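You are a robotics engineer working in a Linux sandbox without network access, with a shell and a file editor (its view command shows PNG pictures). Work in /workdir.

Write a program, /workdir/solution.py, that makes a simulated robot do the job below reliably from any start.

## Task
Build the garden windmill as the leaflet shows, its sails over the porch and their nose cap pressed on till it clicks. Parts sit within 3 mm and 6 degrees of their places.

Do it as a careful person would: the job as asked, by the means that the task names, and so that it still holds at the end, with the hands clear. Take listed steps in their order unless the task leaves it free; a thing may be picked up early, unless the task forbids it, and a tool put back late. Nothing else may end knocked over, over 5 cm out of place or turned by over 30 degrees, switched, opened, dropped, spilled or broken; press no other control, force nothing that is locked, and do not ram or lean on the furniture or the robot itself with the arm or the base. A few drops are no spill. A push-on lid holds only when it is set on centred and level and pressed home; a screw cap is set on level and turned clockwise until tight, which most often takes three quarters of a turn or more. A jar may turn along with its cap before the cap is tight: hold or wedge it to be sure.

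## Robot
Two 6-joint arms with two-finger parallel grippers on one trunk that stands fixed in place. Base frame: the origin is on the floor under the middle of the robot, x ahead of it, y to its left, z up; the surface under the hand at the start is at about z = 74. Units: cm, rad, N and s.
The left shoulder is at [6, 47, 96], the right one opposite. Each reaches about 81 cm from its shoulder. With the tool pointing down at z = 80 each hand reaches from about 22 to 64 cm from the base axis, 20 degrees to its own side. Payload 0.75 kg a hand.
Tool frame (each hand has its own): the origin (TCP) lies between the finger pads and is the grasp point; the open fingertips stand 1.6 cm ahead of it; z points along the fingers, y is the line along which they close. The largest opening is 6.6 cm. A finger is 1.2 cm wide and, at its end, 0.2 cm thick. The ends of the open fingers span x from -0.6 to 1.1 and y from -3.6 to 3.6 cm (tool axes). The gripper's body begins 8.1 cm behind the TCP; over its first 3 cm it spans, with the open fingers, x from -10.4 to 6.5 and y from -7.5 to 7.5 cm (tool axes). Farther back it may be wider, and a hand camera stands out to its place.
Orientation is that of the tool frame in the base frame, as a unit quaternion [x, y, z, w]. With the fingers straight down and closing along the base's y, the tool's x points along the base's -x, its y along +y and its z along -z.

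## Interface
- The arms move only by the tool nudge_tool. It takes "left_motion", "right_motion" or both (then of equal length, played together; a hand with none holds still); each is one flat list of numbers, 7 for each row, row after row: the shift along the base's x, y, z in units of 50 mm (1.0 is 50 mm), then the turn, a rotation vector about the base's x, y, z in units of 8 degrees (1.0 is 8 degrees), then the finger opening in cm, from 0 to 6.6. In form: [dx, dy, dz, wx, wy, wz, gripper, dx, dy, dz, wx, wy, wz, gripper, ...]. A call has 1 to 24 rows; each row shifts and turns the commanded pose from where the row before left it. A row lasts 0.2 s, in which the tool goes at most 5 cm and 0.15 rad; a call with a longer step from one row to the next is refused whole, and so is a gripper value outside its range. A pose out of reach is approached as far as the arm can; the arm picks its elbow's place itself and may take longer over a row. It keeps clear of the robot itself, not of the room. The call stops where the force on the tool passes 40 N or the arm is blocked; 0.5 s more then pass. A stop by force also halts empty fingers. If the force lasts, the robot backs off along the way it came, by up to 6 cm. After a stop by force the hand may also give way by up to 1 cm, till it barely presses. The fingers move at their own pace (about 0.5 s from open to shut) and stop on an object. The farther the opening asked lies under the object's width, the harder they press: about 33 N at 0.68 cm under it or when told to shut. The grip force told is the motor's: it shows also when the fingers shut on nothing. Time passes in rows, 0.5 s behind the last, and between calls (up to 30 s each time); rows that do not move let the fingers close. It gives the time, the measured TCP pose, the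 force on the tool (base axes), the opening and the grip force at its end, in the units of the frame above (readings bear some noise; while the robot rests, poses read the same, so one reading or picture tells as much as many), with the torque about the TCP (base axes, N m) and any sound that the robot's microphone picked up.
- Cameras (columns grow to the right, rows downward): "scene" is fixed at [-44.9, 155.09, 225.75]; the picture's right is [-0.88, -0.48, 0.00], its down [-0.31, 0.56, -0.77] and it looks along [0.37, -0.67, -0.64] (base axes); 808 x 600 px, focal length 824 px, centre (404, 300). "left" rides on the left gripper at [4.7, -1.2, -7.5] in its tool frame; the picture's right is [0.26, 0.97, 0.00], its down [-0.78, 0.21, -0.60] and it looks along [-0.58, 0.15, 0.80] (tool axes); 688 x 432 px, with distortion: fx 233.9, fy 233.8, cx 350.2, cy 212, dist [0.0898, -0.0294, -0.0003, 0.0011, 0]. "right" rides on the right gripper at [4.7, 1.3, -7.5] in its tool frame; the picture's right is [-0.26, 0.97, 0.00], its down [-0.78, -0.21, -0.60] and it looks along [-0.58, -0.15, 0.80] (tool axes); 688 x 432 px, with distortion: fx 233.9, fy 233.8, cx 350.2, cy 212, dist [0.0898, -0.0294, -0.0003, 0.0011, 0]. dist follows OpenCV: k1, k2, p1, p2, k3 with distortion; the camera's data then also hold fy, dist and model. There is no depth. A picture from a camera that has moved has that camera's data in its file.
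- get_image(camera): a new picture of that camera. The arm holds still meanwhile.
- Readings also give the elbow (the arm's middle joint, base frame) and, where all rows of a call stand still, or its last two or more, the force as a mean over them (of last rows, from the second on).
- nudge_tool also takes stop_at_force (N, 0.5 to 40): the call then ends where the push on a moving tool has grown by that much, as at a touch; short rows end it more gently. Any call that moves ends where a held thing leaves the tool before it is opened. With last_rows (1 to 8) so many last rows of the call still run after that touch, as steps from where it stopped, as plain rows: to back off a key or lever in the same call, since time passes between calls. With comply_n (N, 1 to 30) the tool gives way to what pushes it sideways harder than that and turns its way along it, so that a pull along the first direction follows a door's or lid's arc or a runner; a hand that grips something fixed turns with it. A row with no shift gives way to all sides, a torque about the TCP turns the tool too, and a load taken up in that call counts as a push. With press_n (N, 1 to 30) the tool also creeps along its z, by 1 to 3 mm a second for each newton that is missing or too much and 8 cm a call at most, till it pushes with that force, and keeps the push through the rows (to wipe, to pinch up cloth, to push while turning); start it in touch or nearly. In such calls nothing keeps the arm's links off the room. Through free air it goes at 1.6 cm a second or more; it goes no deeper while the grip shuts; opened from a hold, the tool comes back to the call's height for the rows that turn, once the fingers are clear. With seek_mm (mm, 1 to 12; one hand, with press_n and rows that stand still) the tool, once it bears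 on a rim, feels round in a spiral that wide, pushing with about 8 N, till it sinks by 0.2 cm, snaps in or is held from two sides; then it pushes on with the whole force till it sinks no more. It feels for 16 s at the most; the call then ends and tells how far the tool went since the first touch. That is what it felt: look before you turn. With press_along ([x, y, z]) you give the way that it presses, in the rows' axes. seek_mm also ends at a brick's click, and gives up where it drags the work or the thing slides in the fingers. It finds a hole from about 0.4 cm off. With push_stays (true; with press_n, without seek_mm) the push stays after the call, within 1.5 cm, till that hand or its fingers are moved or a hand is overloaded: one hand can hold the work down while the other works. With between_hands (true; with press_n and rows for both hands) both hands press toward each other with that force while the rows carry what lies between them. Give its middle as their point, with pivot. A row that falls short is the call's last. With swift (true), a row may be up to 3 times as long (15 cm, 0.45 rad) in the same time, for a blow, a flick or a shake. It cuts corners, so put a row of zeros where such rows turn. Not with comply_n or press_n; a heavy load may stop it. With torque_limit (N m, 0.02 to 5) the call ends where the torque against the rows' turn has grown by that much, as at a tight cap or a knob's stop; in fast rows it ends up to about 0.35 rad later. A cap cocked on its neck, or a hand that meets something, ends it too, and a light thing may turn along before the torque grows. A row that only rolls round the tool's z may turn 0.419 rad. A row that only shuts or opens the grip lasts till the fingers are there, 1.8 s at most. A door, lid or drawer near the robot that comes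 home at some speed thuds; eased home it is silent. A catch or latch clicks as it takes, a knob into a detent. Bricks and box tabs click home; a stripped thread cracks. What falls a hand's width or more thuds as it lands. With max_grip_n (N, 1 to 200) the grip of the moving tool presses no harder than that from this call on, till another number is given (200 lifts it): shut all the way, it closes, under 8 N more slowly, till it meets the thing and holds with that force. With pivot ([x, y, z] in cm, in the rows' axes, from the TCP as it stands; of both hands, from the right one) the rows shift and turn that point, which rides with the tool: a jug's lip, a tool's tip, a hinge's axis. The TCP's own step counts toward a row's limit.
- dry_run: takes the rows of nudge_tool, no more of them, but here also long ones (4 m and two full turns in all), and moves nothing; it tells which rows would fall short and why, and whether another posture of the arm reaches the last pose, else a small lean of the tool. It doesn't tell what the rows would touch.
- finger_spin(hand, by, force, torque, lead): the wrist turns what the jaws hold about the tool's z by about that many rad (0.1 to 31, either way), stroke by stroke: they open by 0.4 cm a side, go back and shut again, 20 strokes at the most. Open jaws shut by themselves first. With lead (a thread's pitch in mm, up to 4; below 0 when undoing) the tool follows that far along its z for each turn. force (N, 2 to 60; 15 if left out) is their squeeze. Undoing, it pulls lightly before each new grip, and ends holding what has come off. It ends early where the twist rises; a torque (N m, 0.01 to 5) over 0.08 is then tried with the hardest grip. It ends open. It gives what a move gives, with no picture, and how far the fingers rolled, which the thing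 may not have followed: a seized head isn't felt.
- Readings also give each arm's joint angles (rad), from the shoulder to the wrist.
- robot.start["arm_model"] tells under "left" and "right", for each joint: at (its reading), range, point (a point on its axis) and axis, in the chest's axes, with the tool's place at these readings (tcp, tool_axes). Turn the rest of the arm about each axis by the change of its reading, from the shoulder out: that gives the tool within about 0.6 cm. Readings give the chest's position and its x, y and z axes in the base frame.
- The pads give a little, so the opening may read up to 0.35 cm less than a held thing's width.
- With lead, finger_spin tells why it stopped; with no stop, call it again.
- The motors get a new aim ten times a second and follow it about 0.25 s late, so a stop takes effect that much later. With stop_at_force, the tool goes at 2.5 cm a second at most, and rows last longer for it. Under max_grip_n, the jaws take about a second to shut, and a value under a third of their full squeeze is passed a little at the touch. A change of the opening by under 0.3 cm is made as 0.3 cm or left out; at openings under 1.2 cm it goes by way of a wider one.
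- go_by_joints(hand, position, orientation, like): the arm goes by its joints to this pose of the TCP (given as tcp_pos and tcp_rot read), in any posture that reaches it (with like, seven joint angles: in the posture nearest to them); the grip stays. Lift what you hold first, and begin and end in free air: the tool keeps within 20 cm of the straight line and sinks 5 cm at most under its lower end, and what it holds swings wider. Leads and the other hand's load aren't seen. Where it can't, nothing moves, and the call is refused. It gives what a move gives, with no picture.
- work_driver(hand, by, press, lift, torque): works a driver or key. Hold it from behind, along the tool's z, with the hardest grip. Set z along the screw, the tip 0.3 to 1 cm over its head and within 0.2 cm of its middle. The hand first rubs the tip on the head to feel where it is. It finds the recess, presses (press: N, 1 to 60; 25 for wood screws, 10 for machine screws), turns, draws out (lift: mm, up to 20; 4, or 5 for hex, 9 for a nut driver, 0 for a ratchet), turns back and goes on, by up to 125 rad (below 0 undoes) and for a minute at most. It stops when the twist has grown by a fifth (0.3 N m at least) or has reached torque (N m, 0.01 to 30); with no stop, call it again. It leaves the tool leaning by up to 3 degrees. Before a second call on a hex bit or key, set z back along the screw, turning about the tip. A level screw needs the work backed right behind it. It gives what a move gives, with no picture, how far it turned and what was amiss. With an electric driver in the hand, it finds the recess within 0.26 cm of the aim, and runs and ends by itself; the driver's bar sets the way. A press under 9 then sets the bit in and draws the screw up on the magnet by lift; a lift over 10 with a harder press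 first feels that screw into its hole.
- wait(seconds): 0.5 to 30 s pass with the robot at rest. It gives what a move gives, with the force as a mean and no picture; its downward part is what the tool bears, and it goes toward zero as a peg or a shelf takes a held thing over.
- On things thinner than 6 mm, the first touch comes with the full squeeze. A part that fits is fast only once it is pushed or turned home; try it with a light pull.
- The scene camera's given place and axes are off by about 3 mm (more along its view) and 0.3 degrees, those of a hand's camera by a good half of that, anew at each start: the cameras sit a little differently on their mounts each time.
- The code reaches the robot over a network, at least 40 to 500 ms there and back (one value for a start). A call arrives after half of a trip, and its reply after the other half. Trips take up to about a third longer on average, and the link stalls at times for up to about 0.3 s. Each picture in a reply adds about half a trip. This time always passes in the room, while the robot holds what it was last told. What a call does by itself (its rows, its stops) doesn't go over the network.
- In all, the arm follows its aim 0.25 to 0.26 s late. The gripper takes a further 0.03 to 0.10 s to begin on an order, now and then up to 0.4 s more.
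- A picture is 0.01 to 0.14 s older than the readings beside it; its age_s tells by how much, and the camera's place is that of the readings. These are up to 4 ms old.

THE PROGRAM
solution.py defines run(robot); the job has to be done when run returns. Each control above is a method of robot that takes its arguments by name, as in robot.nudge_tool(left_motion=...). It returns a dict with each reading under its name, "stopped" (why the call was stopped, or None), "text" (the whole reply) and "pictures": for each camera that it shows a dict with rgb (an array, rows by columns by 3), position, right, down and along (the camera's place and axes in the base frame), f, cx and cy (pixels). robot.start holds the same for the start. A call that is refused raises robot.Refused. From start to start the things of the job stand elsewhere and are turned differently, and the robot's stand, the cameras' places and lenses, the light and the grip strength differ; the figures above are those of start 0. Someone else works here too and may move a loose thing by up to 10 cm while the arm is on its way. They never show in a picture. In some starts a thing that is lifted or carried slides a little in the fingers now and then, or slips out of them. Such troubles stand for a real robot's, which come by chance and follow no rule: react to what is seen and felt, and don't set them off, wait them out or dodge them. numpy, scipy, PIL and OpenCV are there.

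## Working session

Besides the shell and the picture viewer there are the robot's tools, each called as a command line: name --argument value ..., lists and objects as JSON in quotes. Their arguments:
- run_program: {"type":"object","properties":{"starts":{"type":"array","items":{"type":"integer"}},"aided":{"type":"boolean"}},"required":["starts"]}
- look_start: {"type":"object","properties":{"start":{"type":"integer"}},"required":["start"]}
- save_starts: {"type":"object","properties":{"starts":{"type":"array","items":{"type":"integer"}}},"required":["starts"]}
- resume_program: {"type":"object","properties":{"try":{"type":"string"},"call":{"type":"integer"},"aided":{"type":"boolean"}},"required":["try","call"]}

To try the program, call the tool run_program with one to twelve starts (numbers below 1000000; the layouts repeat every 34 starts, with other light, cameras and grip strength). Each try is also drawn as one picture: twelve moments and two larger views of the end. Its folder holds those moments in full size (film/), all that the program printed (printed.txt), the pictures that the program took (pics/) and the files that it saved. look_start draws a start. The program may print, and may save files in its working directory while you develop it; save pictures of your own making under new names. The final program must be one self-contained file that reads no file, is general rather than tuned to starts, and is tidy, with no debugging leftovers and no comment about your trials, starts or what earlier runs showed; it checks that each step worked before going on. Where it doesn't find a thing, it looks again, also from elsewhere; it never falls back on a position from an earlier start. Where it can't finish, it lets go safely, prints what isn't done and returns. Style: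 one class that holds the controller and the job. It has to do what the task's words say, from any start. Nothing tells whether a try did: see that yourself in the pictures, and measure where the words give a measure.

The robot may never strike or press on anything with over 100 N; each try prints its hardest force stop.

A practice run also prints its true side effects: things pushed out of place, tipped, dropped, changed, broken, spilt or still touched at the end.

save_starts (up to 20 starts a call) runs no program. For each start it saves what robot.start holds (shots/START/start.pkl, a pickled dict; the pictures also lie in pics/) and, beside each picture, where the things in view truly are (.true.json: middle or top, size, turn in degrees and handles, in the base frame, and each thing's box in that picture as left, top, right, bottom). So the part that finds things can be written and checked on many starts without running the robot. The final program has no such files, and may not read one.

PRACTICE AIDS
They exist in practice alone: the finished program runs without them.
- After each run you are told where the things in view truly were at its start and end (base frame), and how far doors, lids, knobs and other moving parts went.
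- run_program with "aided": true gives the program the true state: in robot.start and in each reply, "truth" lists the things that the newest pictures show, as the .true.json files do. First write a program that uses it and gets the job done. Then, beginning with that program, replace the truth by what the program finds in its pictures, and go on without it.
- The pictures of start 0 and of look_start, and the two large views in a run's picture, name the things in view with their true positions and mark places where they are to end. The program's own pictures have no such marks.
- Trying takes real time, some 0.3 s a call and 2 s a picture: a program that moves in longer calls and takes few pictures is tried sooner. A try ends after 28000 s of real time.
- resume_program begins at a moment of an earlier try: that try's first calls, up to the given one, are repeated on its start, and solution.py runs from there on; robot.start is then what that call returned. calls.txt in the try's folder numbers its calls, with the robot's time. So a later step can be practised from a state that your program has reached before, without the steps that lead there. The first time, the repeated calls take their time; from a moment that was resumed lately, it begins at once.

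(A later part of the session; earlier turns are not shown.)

View /workdir/tmp/a.png

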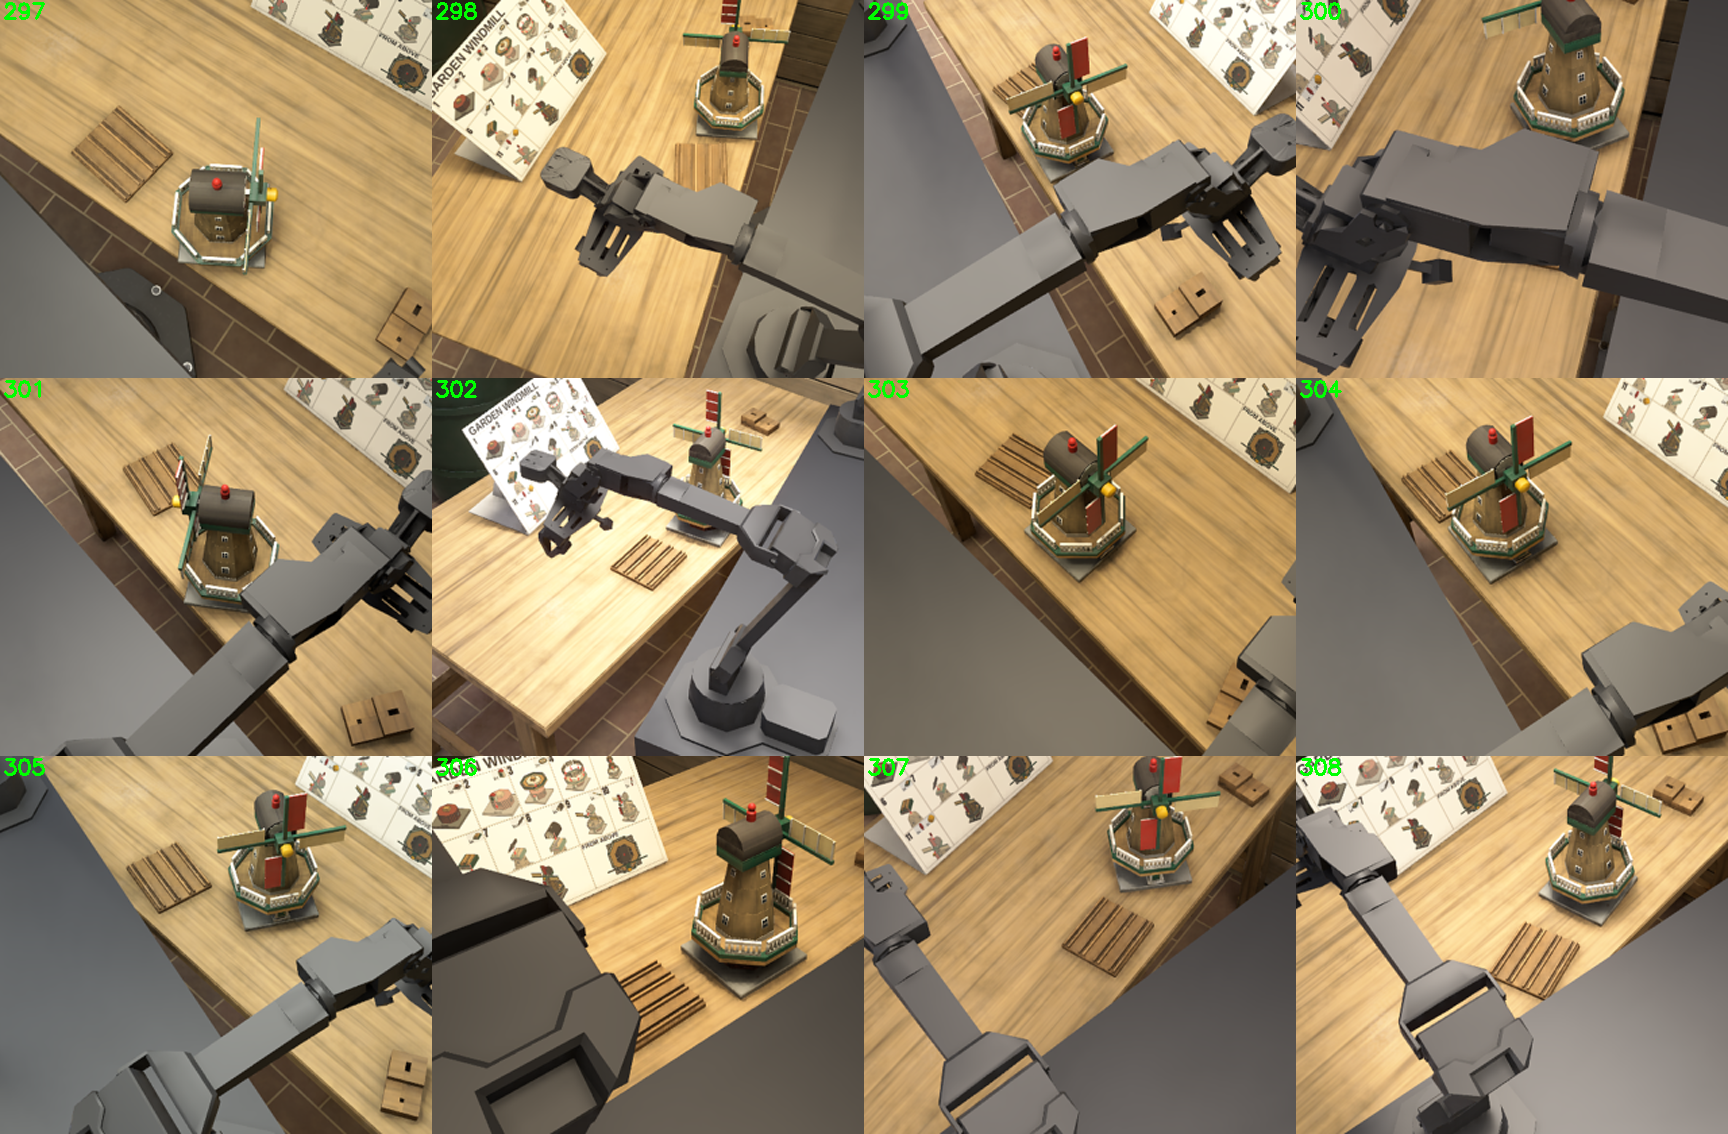

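```bash
cd /workdir; grep -n -i -E "truth|debug|open\(|pickle|imwrite|\.save|TODO|trial|start [0-9]|earlier run|np\.load" solution.py; grep -n -E "^(class|def|import|from) " solution.py; grep -n "print(" solution.py; sed -n 1,60p solution.py
```

```text
7:from types import SimpleNamespace as Bag
9:import cv2
10:import numpy as np
11:from numpy.linalg import inv
12:from scipy.ndimage import distance_transform_edt
13:from scipy.spatial import ConvexHull
14:from scipy.spatial.transform import Rotation
25:def changed(bag, **changes):
32:def move(x=0.0, y=0.0, z=0.0):
38:def spin(axis, angle):
47:def upright(x, y, z, yaw):
51:def shifted(pose, by):
56:def apply(pose, points):
61:def place_of(pose):
65:def yaw_of(pose):
69:def level_axes(pose):
74:def stance_of(pose):
79:def standing(stance):
83:def stance_change(start, end):
89:def twist(step):
96:def untwist(pose):
100:def adjoint(pose):
109:def length(vector):
113:def unit(vector):
135:def box(x0, x1, y0, y1, z0, z1):
139:def post(width, depth, z0, z1):
143:def stub(width, depth, z0, z1):
148:def lathe(sides, *rings):
155:def prism(outline, y0, y1):
159:def around(times, shapes):
164:def mirrored(shapes):
168:def solid_set(shapes, spacing):
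194:def distance_to(solids, points):
200:def model(shapes, key, turns=1, bulk=None, grips=()):
211:def grip(across, width, depth, tilts, at=(0, 0), spare=1.4, cost=0.0):
222:def cocking(grip, opening):
228:def pegged(shapes, height, key, turns, bulk):
234:def foot_model():
243:def porch_model():
249:def deck_model():
260:def railing_model():
270:def storey_model(width, height, window):
276:def floor_model():
285:def shaft_model():
292:def roof_model():
303:def sails_model(cloth, hole_x, hole_y):
316:def finial_model():
324:def nose_model():
352:def laden(name, seats):
378:def joint_frames(joints):
386:def solve_joints(pose):
398:def joint_motion(joints, axes):
404:def tool_steps(track):
411:def strides(track, shift, turn):
417:def resample(track, marks, wanted):
422:def joint_room(joints):
427:def aims_for(joints, ways, push):
459:def jaw_points(points, opening):
464:def hand_balls(opening, spare=0):
471:def finger_balls(opening):
477:def prods(top, face):
491:def drawn_back(tools, out, distance):
496:def drag_way(here, there):
509:def fits_in(offsets, blur):
514:def load_balls(thing, pose):
521:def gaps(centres, radii, obstacles, far=3.0):
543:def tones(rgb):
550:def plain_tones(rgb):
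555:def project(view, points):
560:def rays_of(view, pixels):
564:def on_level(view, pixels, height):
570:def find_table(views):
589:def ahead(points):
594:def lookup(image, pixels):
600:def blank_out(view, mask, corners, margin):
610:def camera_pose(picture):
616:def develop(picture):
635:def cast(bodies, rays):
660:def shaded(hit, up):
667:def likeness(view, seen, colours, facing):
677:def gloss_likeness(view, seen, colours, facing):
683:def templates(thing, rest=np.eye(4)):
718:def match(view, template, poses, stride=1):
730:def search(views, thing, rest, random, allowed):
774:def all_pixels(rows, columns):
778:def as_expected(view, bodies):
787:def relief(obstacles, point):
795:def sunk_in(chart, thing, poses):
802:def tumbled(thing, poses, chart, scale, random):
810:def search_fallen(views, thing, last, chart, random):
820:def visible_edges(view, bodies, most=900):
853:def changes_across(image, edges, reach):
861:def edge_strength(view, edges, reach):
873:def rough_fit(view, edges, spread, random):
891:def fine_fit(view, edges, spread, drift):
918:def fit_body(view, bodies, spread, random):
937:def support(fit):
943:def far_fit(view, bodies, noise, upset, least, random):
955:def edge_credit(view, bodies):
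961:def mismatches(view, scenes, region):
989:def seat_on(base, pose, rim, lead=np.eye(4), aside=(0, 0), yields=False, hinge=None, drop=0, enough=0.25,
1002:def spot_at(pose):
1061:class Windmill:
2554:def run(robot):
2533:                print(f"Trouble with the {step}: {trouble}.")
2546:                print(f"Trouble in taking the hands clear: {trouble}.")
2549:            print(f"Not done, or not seen in place: {', '.join(left)}.")
2551:            print("The windmill is built and its nose cap has clicked.")
"""Builds the garden windmill with two arms, guided by the hand cameras.

Every part has a solid model. Its edges are fitted to the pictures, and one Kalman filter turns
the fits into the places of all parts and the true geometry of both arms. Grasps and paths are
planned on the same models. Lengths are in cm, angles in rad, poses are 4 x 4 matrices.
"""
from types import SimpleNamespace as Bag

import cv2
import numpy as np
from numpy.linalg import inv
from scipy.ndimage import distance_transform_edt
from scipy.spatial import ConvexHull
from scipy.spatial.transform import Rotation

DEG = np.pi / 180
X, Y, Z = range(3)
UP = np.array([0.0, 0.0, 1.0])
TABLE = 74.0
TABLE_HALF = np.array([35.0, 68.0, 0.0])
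HANDS = ("left", "right")
OTHER = dict(left="right", right="left")


def changed(bag, **changes):
    """A copy of a record with some fields replaced."""
    return Bag(**{**vars(bag), **changes})


# ---------------------------------------------------------------- poses

def move(x=0.0, y=0.0, z=0.0):
    pose = np.zeros(np.broadcast(x, y, z).shape + (4, 4)) + np.eye(4)
    pose[..., X, 3], pose[..., Y, 3], pose[..., Z, 3] = x, y, z
    return pose


def spin(axis, angle):
    pose = np.zeros(np.shape(angle) + (4, 4)) + np.eye(4)
    a, b = (axis + 1) % 3, (axis + 2) % 3
    pose[..., a, a] = pose[..., b, b] = np.cos(angle)
    pose[..., b, a] = np.sin(angle)
    pose[..., a, b] = -pose[..., b, a]
    return pose


def upright(x, y, z, yaw):
    return move(x, y, z) @ spin(Z, yaw)


def shifted(pose, by):
    """A pose moved by a vector of the base frame."""
    return move(*np.moveaxis(np.asarray(by), -1, 0)) @ pose


def apply(pose, points):
    """Points given in a pose's axes, in the axes that the pose is given in."""
    return np.asarray(points) @ np.swapaxes(pose[..., :3, :3], -1, -2) + pose[..., None, :3, 3]
```

run_program --starts '[309,310,311,312,313,314,315,316,317,318,319,320]'

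```text
start 309: the program ran to its end; ended at 1958 s after 1144 calls; force stops 0; side effects: none; picture: runs/065_start309/film.png
truly, at the start (base frame, cm): windmill foot middle [55.2, -17.2, 77.6], turned 68.0 degrees; porch middle [41.5, -9.3, 75.9], turned -25.0 degrees; stage deck middle [64.4, 8.1, 75.6], turned -2.0 degrees; white railing middle [41.5, 7.7, 76.6], turned -97.0 degrees; white railing middle [40.6, 0.7, 76.6], turned -97.0 degrees; white railing middle [44.9, 7.3, 76.6], turned -97.0 degrees; white railing middle [44.0, 0.3, 76.6], turned -97.0 degrees; white railing middle [48.2, 6.8, 76.6], turned -97.0 degrees; white railing middle [47.4, -0.1, 76.6], turned -97.0 degrees; white railing middle [51.6, 6.4, 76.6], turned -97.0 degrees; white railing middle [50.7, -0.5, 76.6], turned -97.0 degrees; large thatched storey middle [72.3, 28.0, 76.9], turned -34.0 degrees; medium thatched storey middle [57.0, 29.5, 76.8], turned 125.0 degrees; small thatched storey middle [42.5, 25.1, 76.7], turned 41.0 degrees; green cap floor middle [34.3, -20.0, 75.3], turned -13.0 degrees; windshaft middle [33.2, -55.1, 80.0], turned -121.0 degrees
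truly, at the end (base frame, cm): windmill foot middle [36.6, -13.5, 77.6], turned -1.0 degrees; stage deck middle [36.6, -13.5, 81.4], turned -92.0 degrees; white railing middle [36.4, -21.2, 82.2], turned -2.0 degrees; white railing middle [41.9, -19.1, 82.2], turned 43.0 degrees; white railing middle [44.4, -13.8, 82.2], turned -92.0 degrees; white railing middle [42.3, -8.2, 82.2], turned -47.0 degrees; white railing middle [36.8, -5.8, 82.2], turned -2.0 degrees; white railing middle [31.3, -7.9, 82.2], turned 43.0 degrees; white railing middle [28.9, -13.3, 82.2], turned -92.0 degrees; white railing middle [31.0, -18.8, 82.2], turned -46.0 degrees; large thatched storey middle [36.6, -13.5, 84.5], turned -91.0 degrees; medium thatched storey middle [36.7, -13.5, 88.8], turned -1.0 degrees; small thatched storey middle [36.7, -13.5, 92.9], turned -91.0 degrees; green cap floor middle [36.6, -13.4, 95.5], turned -1.0 degrees; cap roof middle [36.6, -13.4, 98.0], turned -1.0 degrees; cream sail pair middle [36.6, -18.7, 96.8], turned 178.0 degrees
The windmill is built and its nose cap has clicked.

start 310: the program ran to its end; ended at 1280 s after 1104 calls; force stops 0; side effects: none; picture: runs/065_start310/film.png
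truly, at the start (base frame, cm): windmill foot middle [59.8, -7.4, 77.6], turned 88.0 degrees; porch middle [35.1, 0.2, 75.9], turned 92.0 degrees; stage deck middle [55.8, 14.4, 75.6], turned -103.0 degrees; white railing middle [31.5, 22.7, 76.6], turned -86.0 degrees; white railing middle [32.0, 15.7, 76.6], turned -86.0 degrees; white railing middle [34.9, 22.9, 76.6], turned -86.0 degrees; white railing middle [35.4, 15.9, 76.6], turned -86.0 degrees; white railing middle [38.3, 23.2, 76.6], turned -86.0 degrees; white railing middle [38.8, 16.2, 76.6], turned -86.0 degrees; white railing middle [41.7, 23.4, 76.6], turned -86.0 degrees; white railing middle [42.2, 16.4, 76.6], turned -86.0 degrees; large thatched storey middle [64.4, 32.1, 76.9], turned -13.0 degrees; medium thatched storey middle [44.4, 34.5, 76.8], turned -49.0 degrees; small thatched storey middle [35.6, 47.2, 76.7], turned -157.0 degrees; green cap floor middle [32.9, -18.5, 75.3], turned -101.0 degrees; windshaft middle [30.7, -41.4, 80.0], turned -106.0 degrees
truly, at the end (base frame, cm): windmill foot middle [33.5, -0.7, 77.6], turned 19.0 degrees; stage deck middle [33.5, -0.7, 81.4], turned -160.0 degrees; white railing middle [30.3, -7.7, 82.2], turned 156.0 degrees; white railing middle [26.3, -3.4, 82.2], turned -69.0 degrees; white railing middle [26.5, 2.6, 82.2], turned 66.0 degrees; white railing middle [30.8, 6.5, 82.2], turned -160.0 degrees; white railing middle [36.8, 6.3, 82.2], turned -25.0 degrees; white railing middle [40.8, 2.0, 82.2], turned 110.0 degrees; white railing middle [40.5, -4.0, 82.2], turned 65.0 degrees; large thatched storey middle [33.6, -0.7, 84.5], turned -70.0 degrees; medium thatched storey middle [33.6, -0.7, 88.8], turned 20.0 degrees; small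 thatched storey middle [33.6, -0.8, 92.9], turned 20.0 degrees; green cap floor middle [33.6, -0.7, 95.5], turned 19.0 degrees; cap roof middle [33.6, -0.7, 98.0], turned 18.0 degrees; cream sail pair middle [35.3, -5.6, 96.8], turned 18.0 degrees; red sail pair middle [35.7, -6.8, 96.8], turned -72.0 degrees
The windmill is built and its nose cap has clicked.

start 311: the program ran to its end; ended at 1865 s after 1338 calls; force stops 0; side effects: none; picture: runs/065_start311/film.png
truly, at the start (base frame, cm): windmill foot middle [53.1, 3.6, 77.6], turned -103.0 degrees; porch middle [33.9, 33.1, 75.9], turned -146.0 degrees; stage deck middle [52.4, 28.1, 75.6], turned 16.0 degrees; white railing middle [30.3, 24.8, 76.6], turned -86.0 degrees; white railing middle [30.9, 17.8, 76.6], turned -86.0 degrees; white railing middle [33.7, 25.0, 76.6], turned -86.0 degrees; white railing middle [34.3, 18.0, 76.6], turned -86.0 degrees; white railing middle [37.1, 25.3, 76.6], turned -86.0 degrees; white railing middle [37.7, 18.3, 76.6], turned -86.0 degrees; white railing middle [40.5, 25.5, 76.6], turned -86.0 degrees; white railing middle [41.0, 18.6, 76.6], turned -86.0 degrees; large thatched storey middle [42.2, 45.1, 76.9], turned 3.0 degrees; medium thatched storey middle [26.2, 49.5, 76.8], turned -59.0 degrees; small thatched storey middle [23.7, 33.8, 76.7], turned -98.0 degrees; green cap floor middle [37.7, -2.7, 75.3], turned -171.0 degrees; windshaft middle [41.9, -42.1, 80.0], turned -102.0 degrees
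truly, at the end (base frame, cm): windmill foot middle [36.6, 4.7, 77.6], turned -1.0 degrees; stage deck middle [36.6, 4.7, 81.4], turned 0.0 degrees; white railing middle [36.4, -3.0, 82.2], turned 179.0 degrees; white railing middle [42.0, -0.7, 82.2], turned 44.0 degrees; white railing middle [44.2, 4.6, 82.2], turned 90.0 degrees; white railing middle [42.1, 10.1, 82.2], turned -45.0 degrees; white railing middle [36.6, 12.4, 82.2], turned -1.0 degrees; white railing middle [31.1, 10.2, 82.2], turned -135.0 degrees; white railing middle [28.9, 4.8, 82.2], turned -90.0 degrees; white railing middle [31.1, -0.7, 82.2], turned -46.0 degrees; large thatched storey middle [36.5, 4.7, 84.5], turned 180.0 degrees; medium thatched storey middle [36.5, 4.7, 88.8], turned 90.0 degrees; small thatched storey middle [36.6, 4.6, 92.9], turned 90.0 degrees; green cap floor middle [36.6, 4.7, 95.5], turned 0.0 degrees; cap roof middle [36.6, 4.7, 98.0], turned -1.0 degrees; cream sail pair middle [36.6, -0.6, 96.8], turned 180.0 degrees
Trouble with the railing 2: a pose is out of reach.
Trouble with the railing 2: the railing 2 does not sit right.
Trouble with the floor: the floor is not where it was.
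The windmill is built and its nose cap has clicked.

start 312: the program ran to its end; ended at 1573 s after 1198 calls; force stops 0; side effects: none; picture: runs/065_start312/film.png
truly, at the start (base frame, cm): windmill foot middle [56.7, -9.3, 77.6], turned -164.0 degrees; porch middle [45.4, 2.5, 75.9], turned -23.0 degrees; stage deck middle [63.2, 12.7, 75.6], turned -112.0 degrees; white railing middle [41.0, 18.7, 76.6], turned -109.0 degrees; white railing middle [38.7, 12.1, 76.6], turned -109.0 degrees; white railing middle [44.2, 17.6, 76.6], turned -109.0 degrees; white railing middle [42.0, 11.0, 76.6], turned -109.0 degrees; white railing middle [47.4, 16.5, 76.6], turned -109.0 degrees; white railing middle [45.2, 9.9, 76.6], turned -109.0 degrees; white railing middle [50.7, 15.4, 76.6], turned -109.0 degrees; white railing middle [48.4, 8.8, 76.6], turned -109.0 degrees; large thatched storey middle [71.8, 28.8, 76.9], turned -2.0 degrees; medium thatched storey middle [60.1, 32.6, 76.8], turned -176.0 degrees; small thatched storey middle [47.3, 31.8, 76.7], turned 95.0 degrees; green cap floor middle [34.0, -20.1, 75.3], turned -67.0 degrees; windshaft middle [31.2, -43.7, 80.0], turned -95.0 degrees
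truly, at the end (base frame, cm): windmill foot middle [40.0, -10.2, 77.6], turned -120.0 degrees; porch middle [35.0, -7.4, 77.3], turned -120.0 degrees; stage deck middle [40.0, -10.3, 81.4], turned -119.0 degrees; white railing middle [37.9, -2.9, 82.2], turned 16.0 degrees; white railing middle [43.8, -3.6, 82.2], turned -30.0 degrees; white railing middle [47.4, -8.2, 82.2], turned -74.0 degrees; white railing middle [46.7, -14.1, 82.2], turned -119.0 degrees; white railing middle [42.1, -17.7, 82.2], turned -165.0 degrees; white railing middle [36.2, -16.9, 82.2], turned -29.0 degrees; white railing middle [32.6, -12.3, 82.2], turned -74.0 degrees; white railing middle [33.3, -6.5, 82.2], turned -119.0 degrees; large thatched storey middle [40.0, -10.3, 84.5], turned -29.0 degrees; medium thatched storey middle [40.0, -10.3, 88.8], turned -119.0 degrees; small thatched storey middle [40.0, -10.4, 92.9], turned 151.0 degrees; green cap floor middle [40.1, -10.4, 95.5], turned -119.0 degrees; cap roof middle [40.1, -10.4, 98.0], turned -119.0 degrees
Trouble with the foot: the jaws missed the foot.
The windmill is built and its nose cap has clicked.

start 313: the program ran to its end; ended at 1404 s after 981 calls; force stops 0; side effects: none; picture: runs/065_start313/film.png
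truly, at the start (base frame, cm): windmill foot middle [48.5, 3.7, 77.6], turned -75.0 degrees; porch middle [24.2, 0.1, 75.9], turned 155.0 degrees; stage deck middle [46.7, 28.3, 75.6], turned -4.0 degrees; white railing middle [23.5, 31.2, 76.6], turned -96.0 degrees; white railing middle [22.8, 24.2, 76.6], turned -96.0 degrees; white railing middle [26.9, 30.8, 76.6], turned -96.0 degrees; white railing middle [26.2, 23.8, 76.6], turned -96.0 degrees; white railing middle [30.3, 30.4, 76.6], turned -96.0 degrees; white railing middle [29.5, 23.4, 76.6], turned -96.0 degrees; white railing middle [33.7, 30.0, 76.6], turned -96.0 degrees; white railing middle [32.9, 23.1, 76.6], turned -96.0 degrees; large thatched storey middle [58.3, 53.3, 76.9], turned -148.0 degrees; medium thatched storey middle [41.4, 44.1, 76.8], turned -83.0 degrees; small thatched storey middle [29.7, 48.0, 76.7], turned 121.0 degrees; green cap floor middle [33.7, -6.3, 75.3], turned -136.0 degrees; windshaft middle [34.1, -40.0, 80.0], turned -113.0 degrees
truly, at the end (base frame, cm): windmill foot middle [36.8, 8.1, 77.6], turned -59.0 degrees; stage deck middle [36.8, 8.2, 81.4], turned -149.0 degrees; white railing middle [29.3, 10.0, 82.2], turned -104.0 degrees; white railing middle [32.8, 14.7, 82.2], turned 31.0 degrees; white railing middle [38.7, 15.6, 82.2], turned -14.0 degrees; white railing middle [43.4, 12.1, 82.2], turned 121.0 degrees; white railing middle [44.5, 6.3, 82.2], turned 76.0 degrees; large thatched storey middle [36.8, 8.2, 84.5], turned 121.0 degrees; medium thatched storey middle [36.7, 8.2, 88.8], turned 121.0 degrees; small thatched storey middle [36.8, 8.1, 92.9], turned -59.0 degrees; green cap floor middle [39.5, 3.4, 85.1], turned -171.0 degrees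; windshaft middle [34.1, -40.0, 80.0], turned -113.0 degrees; cap roof middle [28.9, -21.7, 76.0], turned -164.0 degrees; cream sail pair middle [45.1, -33.4, 74.6], turned -76.0 degrees; red sail pair middle [59.7, -19.7, 74.6], turned -88.0 degrees; red finial middle [23.9, -8.5, 75.9], turned 160.0 degrees
Trouble with the floor: the move was cut short (stopped in row 13 (right hand): the held thing left the tool; the commanded pose is now the measured one).
Trouble with the floor: the floor is nowhere to be seen.
Trouble with the floor: the floor is nowhere to be seen.
Trouble with the floor: the floor is nowhere to be seen.
Trouble with the floor: the floor is nowhere to be seen.
Trouble with the floor: the floor is nowhere to be seen.
Trouble with the floor: the floor is nowhere to be seen.
Trouble with the floor: the floor is nowhere to be seen.
Trouble with the floor: the floor is nowhere to be seen.
Trouble with the floor: the floor is nowhere to be seen.
Trouble with the floor: the floor is nowhere to be seen.
Trouble with the floor: the floor is nowhere to be seen.
Not done, or not seen in place: floor, shaft, roof, cream, red, nose, finial.

start 314: the program ran to its end; ended at 1898 s after 1212 calls; force stops 0; side effects: none; picture: runs/065_start314/film.png
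truly, at the start (base frame, cm): windmill foot middle [57.2, 3.2, 77.6], turned -19.0 degrees; porch middle [42.4, 11.9, 75.9], turned -48.0 degrees; stage deck middle [55.2, 25.7, 75.6], turned -92.0 degrees; white railing middle [33.2, 27.2, 76.6], turned -90.0 degrees; white railing middle [33.3, 20.2, 76.6], turned -90.0 degrees; white railing middle [36.6, 27.3, 76.6], turned -90.0 degrees; white railing middle [36.7, 20.3, 76.6], turned -90.0 degrees; white railing middle [40.0, 27.3, 76.6], turned -90.0 degrees; white railing middle [40.1, 20.3, 76.6], turned -90.0 degrees; white railing middle [43.4, 27.3, 76.6], turned -90.0 degrees; white railing middle [43.5, 20.3, 76.6], turned -90.0 degrees; large thatched storey middle [59.7, 41.5, 76.9], turned 89.0 degrees; medium thatched storey middle [72.0, 31.0, 76.8], turned -66.0 degrees; small thatched storey middle [43.5, 43.8, 76.7], turned -119.0 degrees; green cap floor middle [38.3, -6.6, 75.3], turned 89.0 degrees; windshaft middle [39.0, -40.2, 80.0], turned -116.0 degrees
truly, at the end (base frame, cm): windmill foot middle [39.9, 4.7, 77.6], turned -1.0 degrees; stage deck middle [39.9, 4.7, 81.4], turned -179.0 degrees; white railing middle [34.5, -0.8, 82.2], turned 136.0 degrees; white railing middle [32.2, 4.6, 82.2], turned 90.0 degrees; white railing middle [34.4, 10.1, 82.2], turned 46.0 degrees; white railing middle [39.8, 12.4, 82.2], turned -179.0 degrees; white railing middle [47.6, 4.8, 82.2], turned 91.0 degrees; white railing middle [45.4, -0.7, 82.2], turned 46.0 degrees; white railing middle [40.0, -3.0, 82.2], turned -179.0 degrees; large thatched storey middle [39.9, 4.7, 84.5], turned 1.0 degrees; medium thatched storey middle [40.0, 4.7, 88.8], turned -89.0 degrees; small thatched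 storey middle [40.0, 4.7, 92.9], turned 0.0 degrees; green cap floor middle [40.0, 4.7, 95.5], turned -1.0 degrees; cap roof middle [40.0, 4.7, 98.0], turned -2.0 degrees; cream sail pair middle [40.0, -0.5, 96.8], turned 180.0 degrees; red sail pair middle [39.9, -1.7, 96.8], turned 102.0 degrees
The windmill is built and its nose cap has clicked.

start 315: the program ran to its end; ended at 1370 s after 1200 calls; force stops 0; side effects: none; picture: runs/065_start315/film.png
truly, at the start (base frame, cm): windmill foot middle [42.4, 3.2, 77.6], turned -158.0 degrees; porch middle [36.1, -28.7, 75.9], turned -169.0 degrees; stage deck middle [45.5, 23.1, 75.6], turned -76.0 degrees; white railing middle [23.4, 21.3, 76.6], turned -83.0 degrees; white railing middle [24.2, 14.3, 76.6], turned -83.0 degrees; white railing middle [26.8, 21.7, 76.6], turned -83.0 degrees; white railing middle [27.6, 14.7, 76.6], turned -83.0 degrees; white railing middle [30.2, 22.1, 76.6], turned -83.0 degrees; white railing middle [31.0, 15.1, 76.6], turned -83.0 degrees; white railing middle [33.5, 22.5, 76.6], turned -83.0 degrees; white railing middle [34.3, 15.5, 76.6], turned -83.0 degrees; large thatched storey middle [28.3, 50.9, 76.9], turned -70.0 degrees; medium thatched storey middle [45.1, 44.8, 76.8], turned -112.0 degrees; small thatched storey middle [29.2, 34.7, 76.7], turned 59.0 degrees; green cap floor middle [65.6, -22.1, 75.3], turned -137.0 degrees; windshaft middle [41.0, -37.1, 80.0], turned -89.0 degrees
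truly, at the end (base frame, cm): windmill foot middle [33.6, -1.0, 77.6], turned 14.0 degrees; stage deck middle [33.6, -1.0, 81.4], turned 13.0 degrees; white railing middle [29.6, -7.5, 82.2], turned 149.0 degrees; white railing middle [26.1, -2.7, 82.2], turned -76.0 degrees; white railing middle [27.0, 3.0, 82.2], turned 59.0 degrees; white railing middle [31.8, 6.5, 82.2], turned -167.0 degrees; white railing middle [37.7, 5.6, 82.2], turned -32.0 degrees; white railing middle [41.1, 0.8, 82.2], turned 104.0 degrees; white railing middle [40.1, -5.0, 82.2], turned -122.0 degrees; white railing middle [35.4, -8.5, 82.2], turned 14.0 degrees; large thatched storey middle [33.6, -0.9, 84.5], turned 104.0 degrees; medium thatched storey middle [33.6, -0.9, 88.8], turned -76.0 degrees; small thatched storey middle [33.6, -1.0, 92.9], turned 104.0 degrees; green cap floor middle [33.6, -0.9, 95.5], turned 15.0 degrees; cap roof middle [33.5, -1.0, 98.0], turned 15.0 degrees; cream sail pair middle [34.9, -6.0, 96.8], turned 14.0 degrees
Trouble with the cream: the cream is not where it was.
The windmill is built and its nose cap has clicked.

start 316: the program ran to its end; ended at 1328 s after 1058 calls; force stops 0; side effects: none; picture: runs/065_start316/film.png
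truly, at the start (base frame, cm): windmill foot middle [43.0, -12.4, 77.6], turned -101.0 degrees; porch middle [25.9, -15.0, 75.9], turned 57.0 degrees; stage deck middle [56.2, 8.1, 75.6], turned 139.0 degrees; white railing middle [27.8, 13.7, 76.6], turned -101.0 degrees; white railing middle [26.4, 6.8, 76.6], turned -101.0 degrees; white railing middle [31.1, 13.0, 76.6], turned -101.0 degrees; white railing middle [29.8, 6.2, 76.6], turned -101.0 degrees; white railing middle [34.5, 12.4, 76.6], turned -101.0 degrees; white railing middle [33.1, 5.5, 76.6], turned -101.0 degrees; white railing middle [37.8, 11.7, 76.6], turned -101.0 degrees; white railing middle [36.4, 4.9, 76.6], turned -101.0 degrees; large thatched storey middle [67.9, 31.5, 76.9], turned 116.0 degrees; medium thatched storey middle [50.9, 34.6, 76.8], turned -161.0 degrees; small thatched storey middle [33.1, 23.0, 76.7], turned -90.0 degrees; green cap floor middle [28.6, -5.8, 75.3], turned 170.0 degrees; windshaft middle [23.8, -54.1, 80.0], turned -117.0 degrees
truly, at the end (base frame, cm): windmill foot middle [38.8, -10.4, 77.6], turned -84.0 degrees; stage deck middle [38.8, -10.4, 81.4], turned 97.0 degrees; white railing middle [32.8, -5.6, 82.2], turned 52.0 degrees; white railing middle [37.9, -2.8, 82.2], turned -174.0 degrees; white railing middle [43.5, -4.3, 82.2], turned 141.0 degrees; white railing middle [46.4, -9.5, 82.2], turned -83.0 degrees; white railing middle [44.8, -15.2, 82.2], turned -128.0 degrees; white railing middle [33.9, -16.4, 82.2], turned 142.0 degrees; white railing middle [31.1, -11.3, 82.2], turned 96.0 degrees; large thatched storey middle [38.8, -10.4, 84.5], turned 6.0 degrees; medium thatched storey middle [38.8, -10.4, 88.8], turned -175.0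 degrees; small thatched storey middle [38.8, -10.4, 92.9], turned 95.0 degrees; green cap floor middle [38.9, -10.4, 95.5], turned -85.0 degrees; cap roof middle [38.8, -10.5, 98.0], turned -85.0 degrees; cream sail pair middle [33.6, -11.0, 96.8], turned 96.0 degrees; red sail pair middle [32.4, -11.1, 96.8], turned -165.0 degrees
The windmill is built and its nose cap has clicked.

start 317: the program ran to its end; ended at 1373 s after 1085 calls; force stops 0; side effects: none; picture: runs/065_start317/film.png
truly, at the start (base frame, cm): windmill foot middle [50.7, -17.3, 77.6], turned -102.0 degrees; porch middle [29.5, -16.1, 75.9], turned 151.0 degrees; stage deck middle [64.1, 12.4, 75.6], turned -97.0 degrees; white railing middle [34.1, 10.1, 76.6], turned -105.0 degrees; white railing middle [32.3, 3.3, 76.6], turned -105.0 degrees; white railing middle [37.3, 9.2, 76.6], turned -105.0 degrees; white railing middle [35.5, 2.4, 76.6], turned -105.0 degrees; white railing middle [40.6, 8.3, 76.6], turned -105.0 degrees; white railing middle [38.8, 1.6, 76.6], turned -105.0 degrees; white railing middle [43.9, 7.4, 76.6], turned -105.0 degrees; white railing middle [42.1, 0.7, 76.6], turned -105.0 degrees; large thatched storey middle [63.8, 33.6, 76.9], turned 125.0 degrees; medium thatched storey middle [49.9, 19.6, 76.8], turned -105.0 degrees; small thatched storey middle [46.8, 32.0, 76.7], turned -165.0 degrees; green cap floor middle [28.9, -39.3, 75.3], turned -101.0 degrees; windshaft middle [30.6, -53.5, 80.0], turned -77.0 degrees
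truly, at the end (base frame, cm): windmill foot middle [36.2, -13.5, 77.6], turned -100.0 degrees; stage deck middle [36.2, -13.5, 81.4], turned 171.0 degrees; white railing middle [28.6, -12.3, 82.2], turned -100.0 degrees; white railing middle [29.9, -18.0, 82.2], turned 126.0 degrees; white railing middle [34.9, -21.1, 82.2], turned -9.0 degrees; white railing middle [40.7, -19.7, 82.2], turned -144.0 degrees; white railing middle [43.8, -14.8, 82.2], turned -99.0 degrees; white railing middle [42.5, -9.0, 82.2], turned -54.0 degrees; white railing middle [37.4, -5.9, 82.2], turned -9.0 degrees; white railing middle [31.7, -7.2, 82.2], turned 36.0 degrees; large thatched storey middle [36.2, -13.5, 84.5], turned 81.0 degrees; medium thatched storey middle [36.2, -13.5, 88.8], turned -99.0 degrees; small thatched storey middle [36.2, -13.5, 92.9], turned 171.0 degrees; green cap floor middle [36.3, -13.4, 95.5], turned -100.0 degrees; windshaft middle [33.8, -13.0, 96.8], turned -100.0 degrees; cap roof middle [36.3, -13.4, 98.0], turned -100.0 degrees
The windmill is built and its nose cap has clicked.

start 318: the program ran to its end; ended at 1368 s after 1125 calls; force stops 0; side effects: none; picture: runs/065_start318/film.png
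truly, at the start (base frame, cm): windmill foot middle [56.5, -0.1, 77.6], turned 109.0 degrees; porch middle [45.6, -4.5, 75.9], turned 62.0 degrees; stage deck middle [48.3, 23.7, 75.6], turned -71.0 degrees; white railing middle [24.6, 22.4, 76.6], turned -81.0 degrees; white railing middle [25.7, 15.5, 76.6], turned -81.0 degrees; white railing middle [28.0, 22.9, 76.6], turned -81.0 degrees; white railing middle [29.0, 16.0, 76.6], turned -81.0 degrees; white railing middle [31.3, 23.4, 76.6], turned -81.0 degrees; white railing middle [32.4, 16.5, 76.6], turned -81.0 degrees; white railing middle [34.7, 24.0, 76.6], turned -81.0 degrees; white railing middle [35.8, 17.0, 76.6], turned -81.0 degrees; large thatched storey middle [57.9, 45.8, 76.9], turned 68.0 degrees; medium thatched storey middle [32.4, 37.8, 76.8], turned 46.0 degrees; small thatched storey middle [28.8, 1.5, 76.7], turned -12.0 degrees; green cap floor middle [38.2, -14.3, 75.3], turned 157.0 degrees; windshaft middle [42.7, -36.0, 80.0], turned -79.0 degrees
truly, at the end (base frame, cm): windmill foot middle [33.5, 2.1, 77.6], turned 24.0 degrees; stage deck middle [33.5, 2.1, 81.4], turned -156.0 degrees; white railing middle [30.7, -5.0, 82.2], turned 159.0 degrees; white railing middle [26.5, -1.0, 82.2], turned -66.0 degrees; white railing middle [26.3, 5.0, 82.2], turned 69.0 degrees; white railing middle [30.4, 9.2, 82.2], turned -156.0 degrees; white railing middle [36.3, 9.3, 82.2], turned -21.0 degrees; white railing middle [40.5, 5.3, 82.2], turned -67.0 degrees; white railing middle [40.7, -0.6, 82.2], turned 69.0 degrees; white railing middle [36.6, -4.9, 82.2], turned -156.0 degrees; large thatched storey middle [33.5, 2.2, 84.5], turned 24.0 degrees; medium thatched storey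 middle [33.5, 2.2, 88.8], turned 114.0 degrees; small thatched storey middle [33.5, 2.1, 92.9], turned -66.0 degrees; green cap floor middle [33.4, 2.2, 95.5], turned 24.0 degrees; cap roof middle [33.4, 2.2, 98.0], turned 25.0 degrees; cream sail pair middle [35.6, -2.6, 96.8], turned -155.0 degrees
The windmill is built and its nose cap has clicked.

start 319: the program ran to its end; ended at 1618 s after 1123 calls; force stops 0; side effects: none; picture: runs/065_start319/film.png
truly, at the start (base frame, cm): windmill foot middle [50.5, -4.9, 77.6], turned 153.0 degrees; porch middle [29.6, -26.4, 75.9], turned 71.0 degrees; stage deck middle [55.1, 16.8, 75.6], turned -1.0 degrees; white railing middle [29.8, 21.7, 76.6], turned -74.0 degrees; white railing middle [31.8, 15.0, 76.6], turned -74.0 degrees; white railing middle [33.1, 22.6, 76.6], turned -74.0 degrees; white railing middle [35.1, 15.9, 76.6], turned -74.0 degrees; white railing middle [36.4, 23.6, 76.6], turned -74.0 degrees; white railing middle [38.3, 16.9, 76.6], turned -74.0 degrees; white railing middle [39.6, 24.5, 76.6], turned -74.0 degrees; white railing middle [41.6, 17.8, 76.6], turned -74.0 degrees; large thatched storey middle [72.5, 36.4, 76.9], turned -167.0 degrees; medium thatched storey middle [56.6, 36.0, 76.8], turned -86.0 degrees; small thatched storey middle [38.6, 40.1, 76.7], turned 67.0 degrees; green cap floor middle [32.9, -8.5, 75.3], turned -166.0 degrees; windshaft middle [29.4, -39.3, 80.0], turned -97.0 degrees
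truly, at the end (base frame, cm): windmill foot middle [31.0, -0.3, 77.6], turned 21.0 degrees; stage deck middle [31.0, -0.3, 81.4], turned -70.0 degrees; white railing middle [27.8, -7.3, 82.2], turned 155.0 degrees; white railing middle [23.8, -3.0, 82.2], turned -69.0 degrees; white railing middle [24.1, 2.9, 82.2], turned 65.0 degrees; white railing middle [28.4, 6.9, 82.2], turned -160.0 degrees; white railing middle [34.2, 6.7, 82.2], turned -24.0 degrees; white railing middle [38.3, 2.4, 82.2], turned -69.0 degrees; white railing middle [38.0, -3.6, 82.2], turned 65.0 degrees; large thatched storey middle [31.0, -0.3, 84.5], turned -159.0 degrees; medium thatched storey middle [31.1, -0.3, 88.8], turned 21.0 degrees; small thatched storey middle [31.0, -0.3, 92.9], turned 111.0 degrees; green cap floor middle [31.0, -0.2, 95.5], turned 21.0 degrees; cap roof middle [31.0, -0.3, 98.0], turned 20.0 degrees; cream sail pair middle [32.9, -5.2, 96.8], turned 20.0 degrees; red sail pair middle [33.4, -6.3, 96.8], turned -53.0 degrees
Trouble with the medium: the move was cut short (stopped in row 6 (left hand): the held thing left the tool; the commanded pose is now the measured one).
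The windmill is built and its nose cap has clicked.

start 320: the program ran to its end; ended at 1503 s after 1212 calls; force stops 0; side effects: none; picture: runs/065_start320/film.png
truly, at the start (base frame, cm): windmill foot middle [52.0, -3.1, 77.6], turned -99.0 degrees; porch middle [51.0, 25.4, 75.9], turned -30.0 degrees; stage deck middle [64.7, 13.1, 75.6], turned -101.0 degrees; white railing middle [38.5, 20.9, 76.6], turned -106.0 degrees; white railing middle [36.6, 14.2, 76.6], turned -106.0 degrees; white railing middle [41.8, 20.0, 76.6], turned -106.0 degrees; white railing middle [39.8, 13.3, 76.6], turned -106.0 degrees; white railing middle [45.1, 19.0, 76.6], turned -106.0 degrees; white railing middle [43.1, 12.3, 76.6], turned -106.0 degrees; white railing middle [48.3, 18.1, 76.6], turned -106.0 degrees; white railing middle [46.3, 11.3, 76.6], turned -106.0 degrees; large thatched storey middle [74.9, 31.0, 76.9], turned -105.0 degrees; medium thatched storey middle [59.1, 32.9, 76.8], turned -72.0 degrees; small thatched storey middle [49.5, 42.2, 76.7], turned -96.0 degrees; green cap floor middle [34.7, -4.1, 75.3], turned -73.0 degrees; windshaft middle [34.8, -29.6, 80.0], turned -115.0 degrees
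truly, at the end (base frame, cm): windmill foot middle [36.0, -3.8, 77.6], turned -2.0 degrees; stage deck middle [36.0, -3.8, 81.4], turned -91.0 degrees; white railing middle [30.5, -9.1, 82.2], turned 134.0 degrees; white railing middle [28.3, -3.6, 82.2], turned 89.0 degrees; white railing middle [30.7, 1.8, 82.2], turned 44.0 degrees; white railing middle [36.1, 3.9, 82.2], turned -1.0 degrees; white railing middle [41.6, 1.5, 82.2], turned -45.0 degrees; white railing middle [43.7, -3.8, 82.2], turned -91.0 degrees; white railing middle [41.4, -9.3, 82.2], turned -136.0 degrees; white railing middle [35.9, -11.5, 82.2], turned -1.0 degrees; large thatched storey middle [36.0, -3.8, 84.5], turned -91.0 degrees; medium thatched storey middle [36.1, -3.7, 88.8], turned -91.0 degrees; small thatched storey middle [36.1, -3.8, 92.9], turned -92.0 degrees; green cap floor middle [36.1, -3.7, 95.5], turned -2.0 degrees; cap roof middle [36.1, -3.8, 98.0], turned -2.0 degrees; cream sail pair middle [36.0, -9.0, 96.8], turned 179.0 degrees
The windmill is built and its nose cap has clicked.
```

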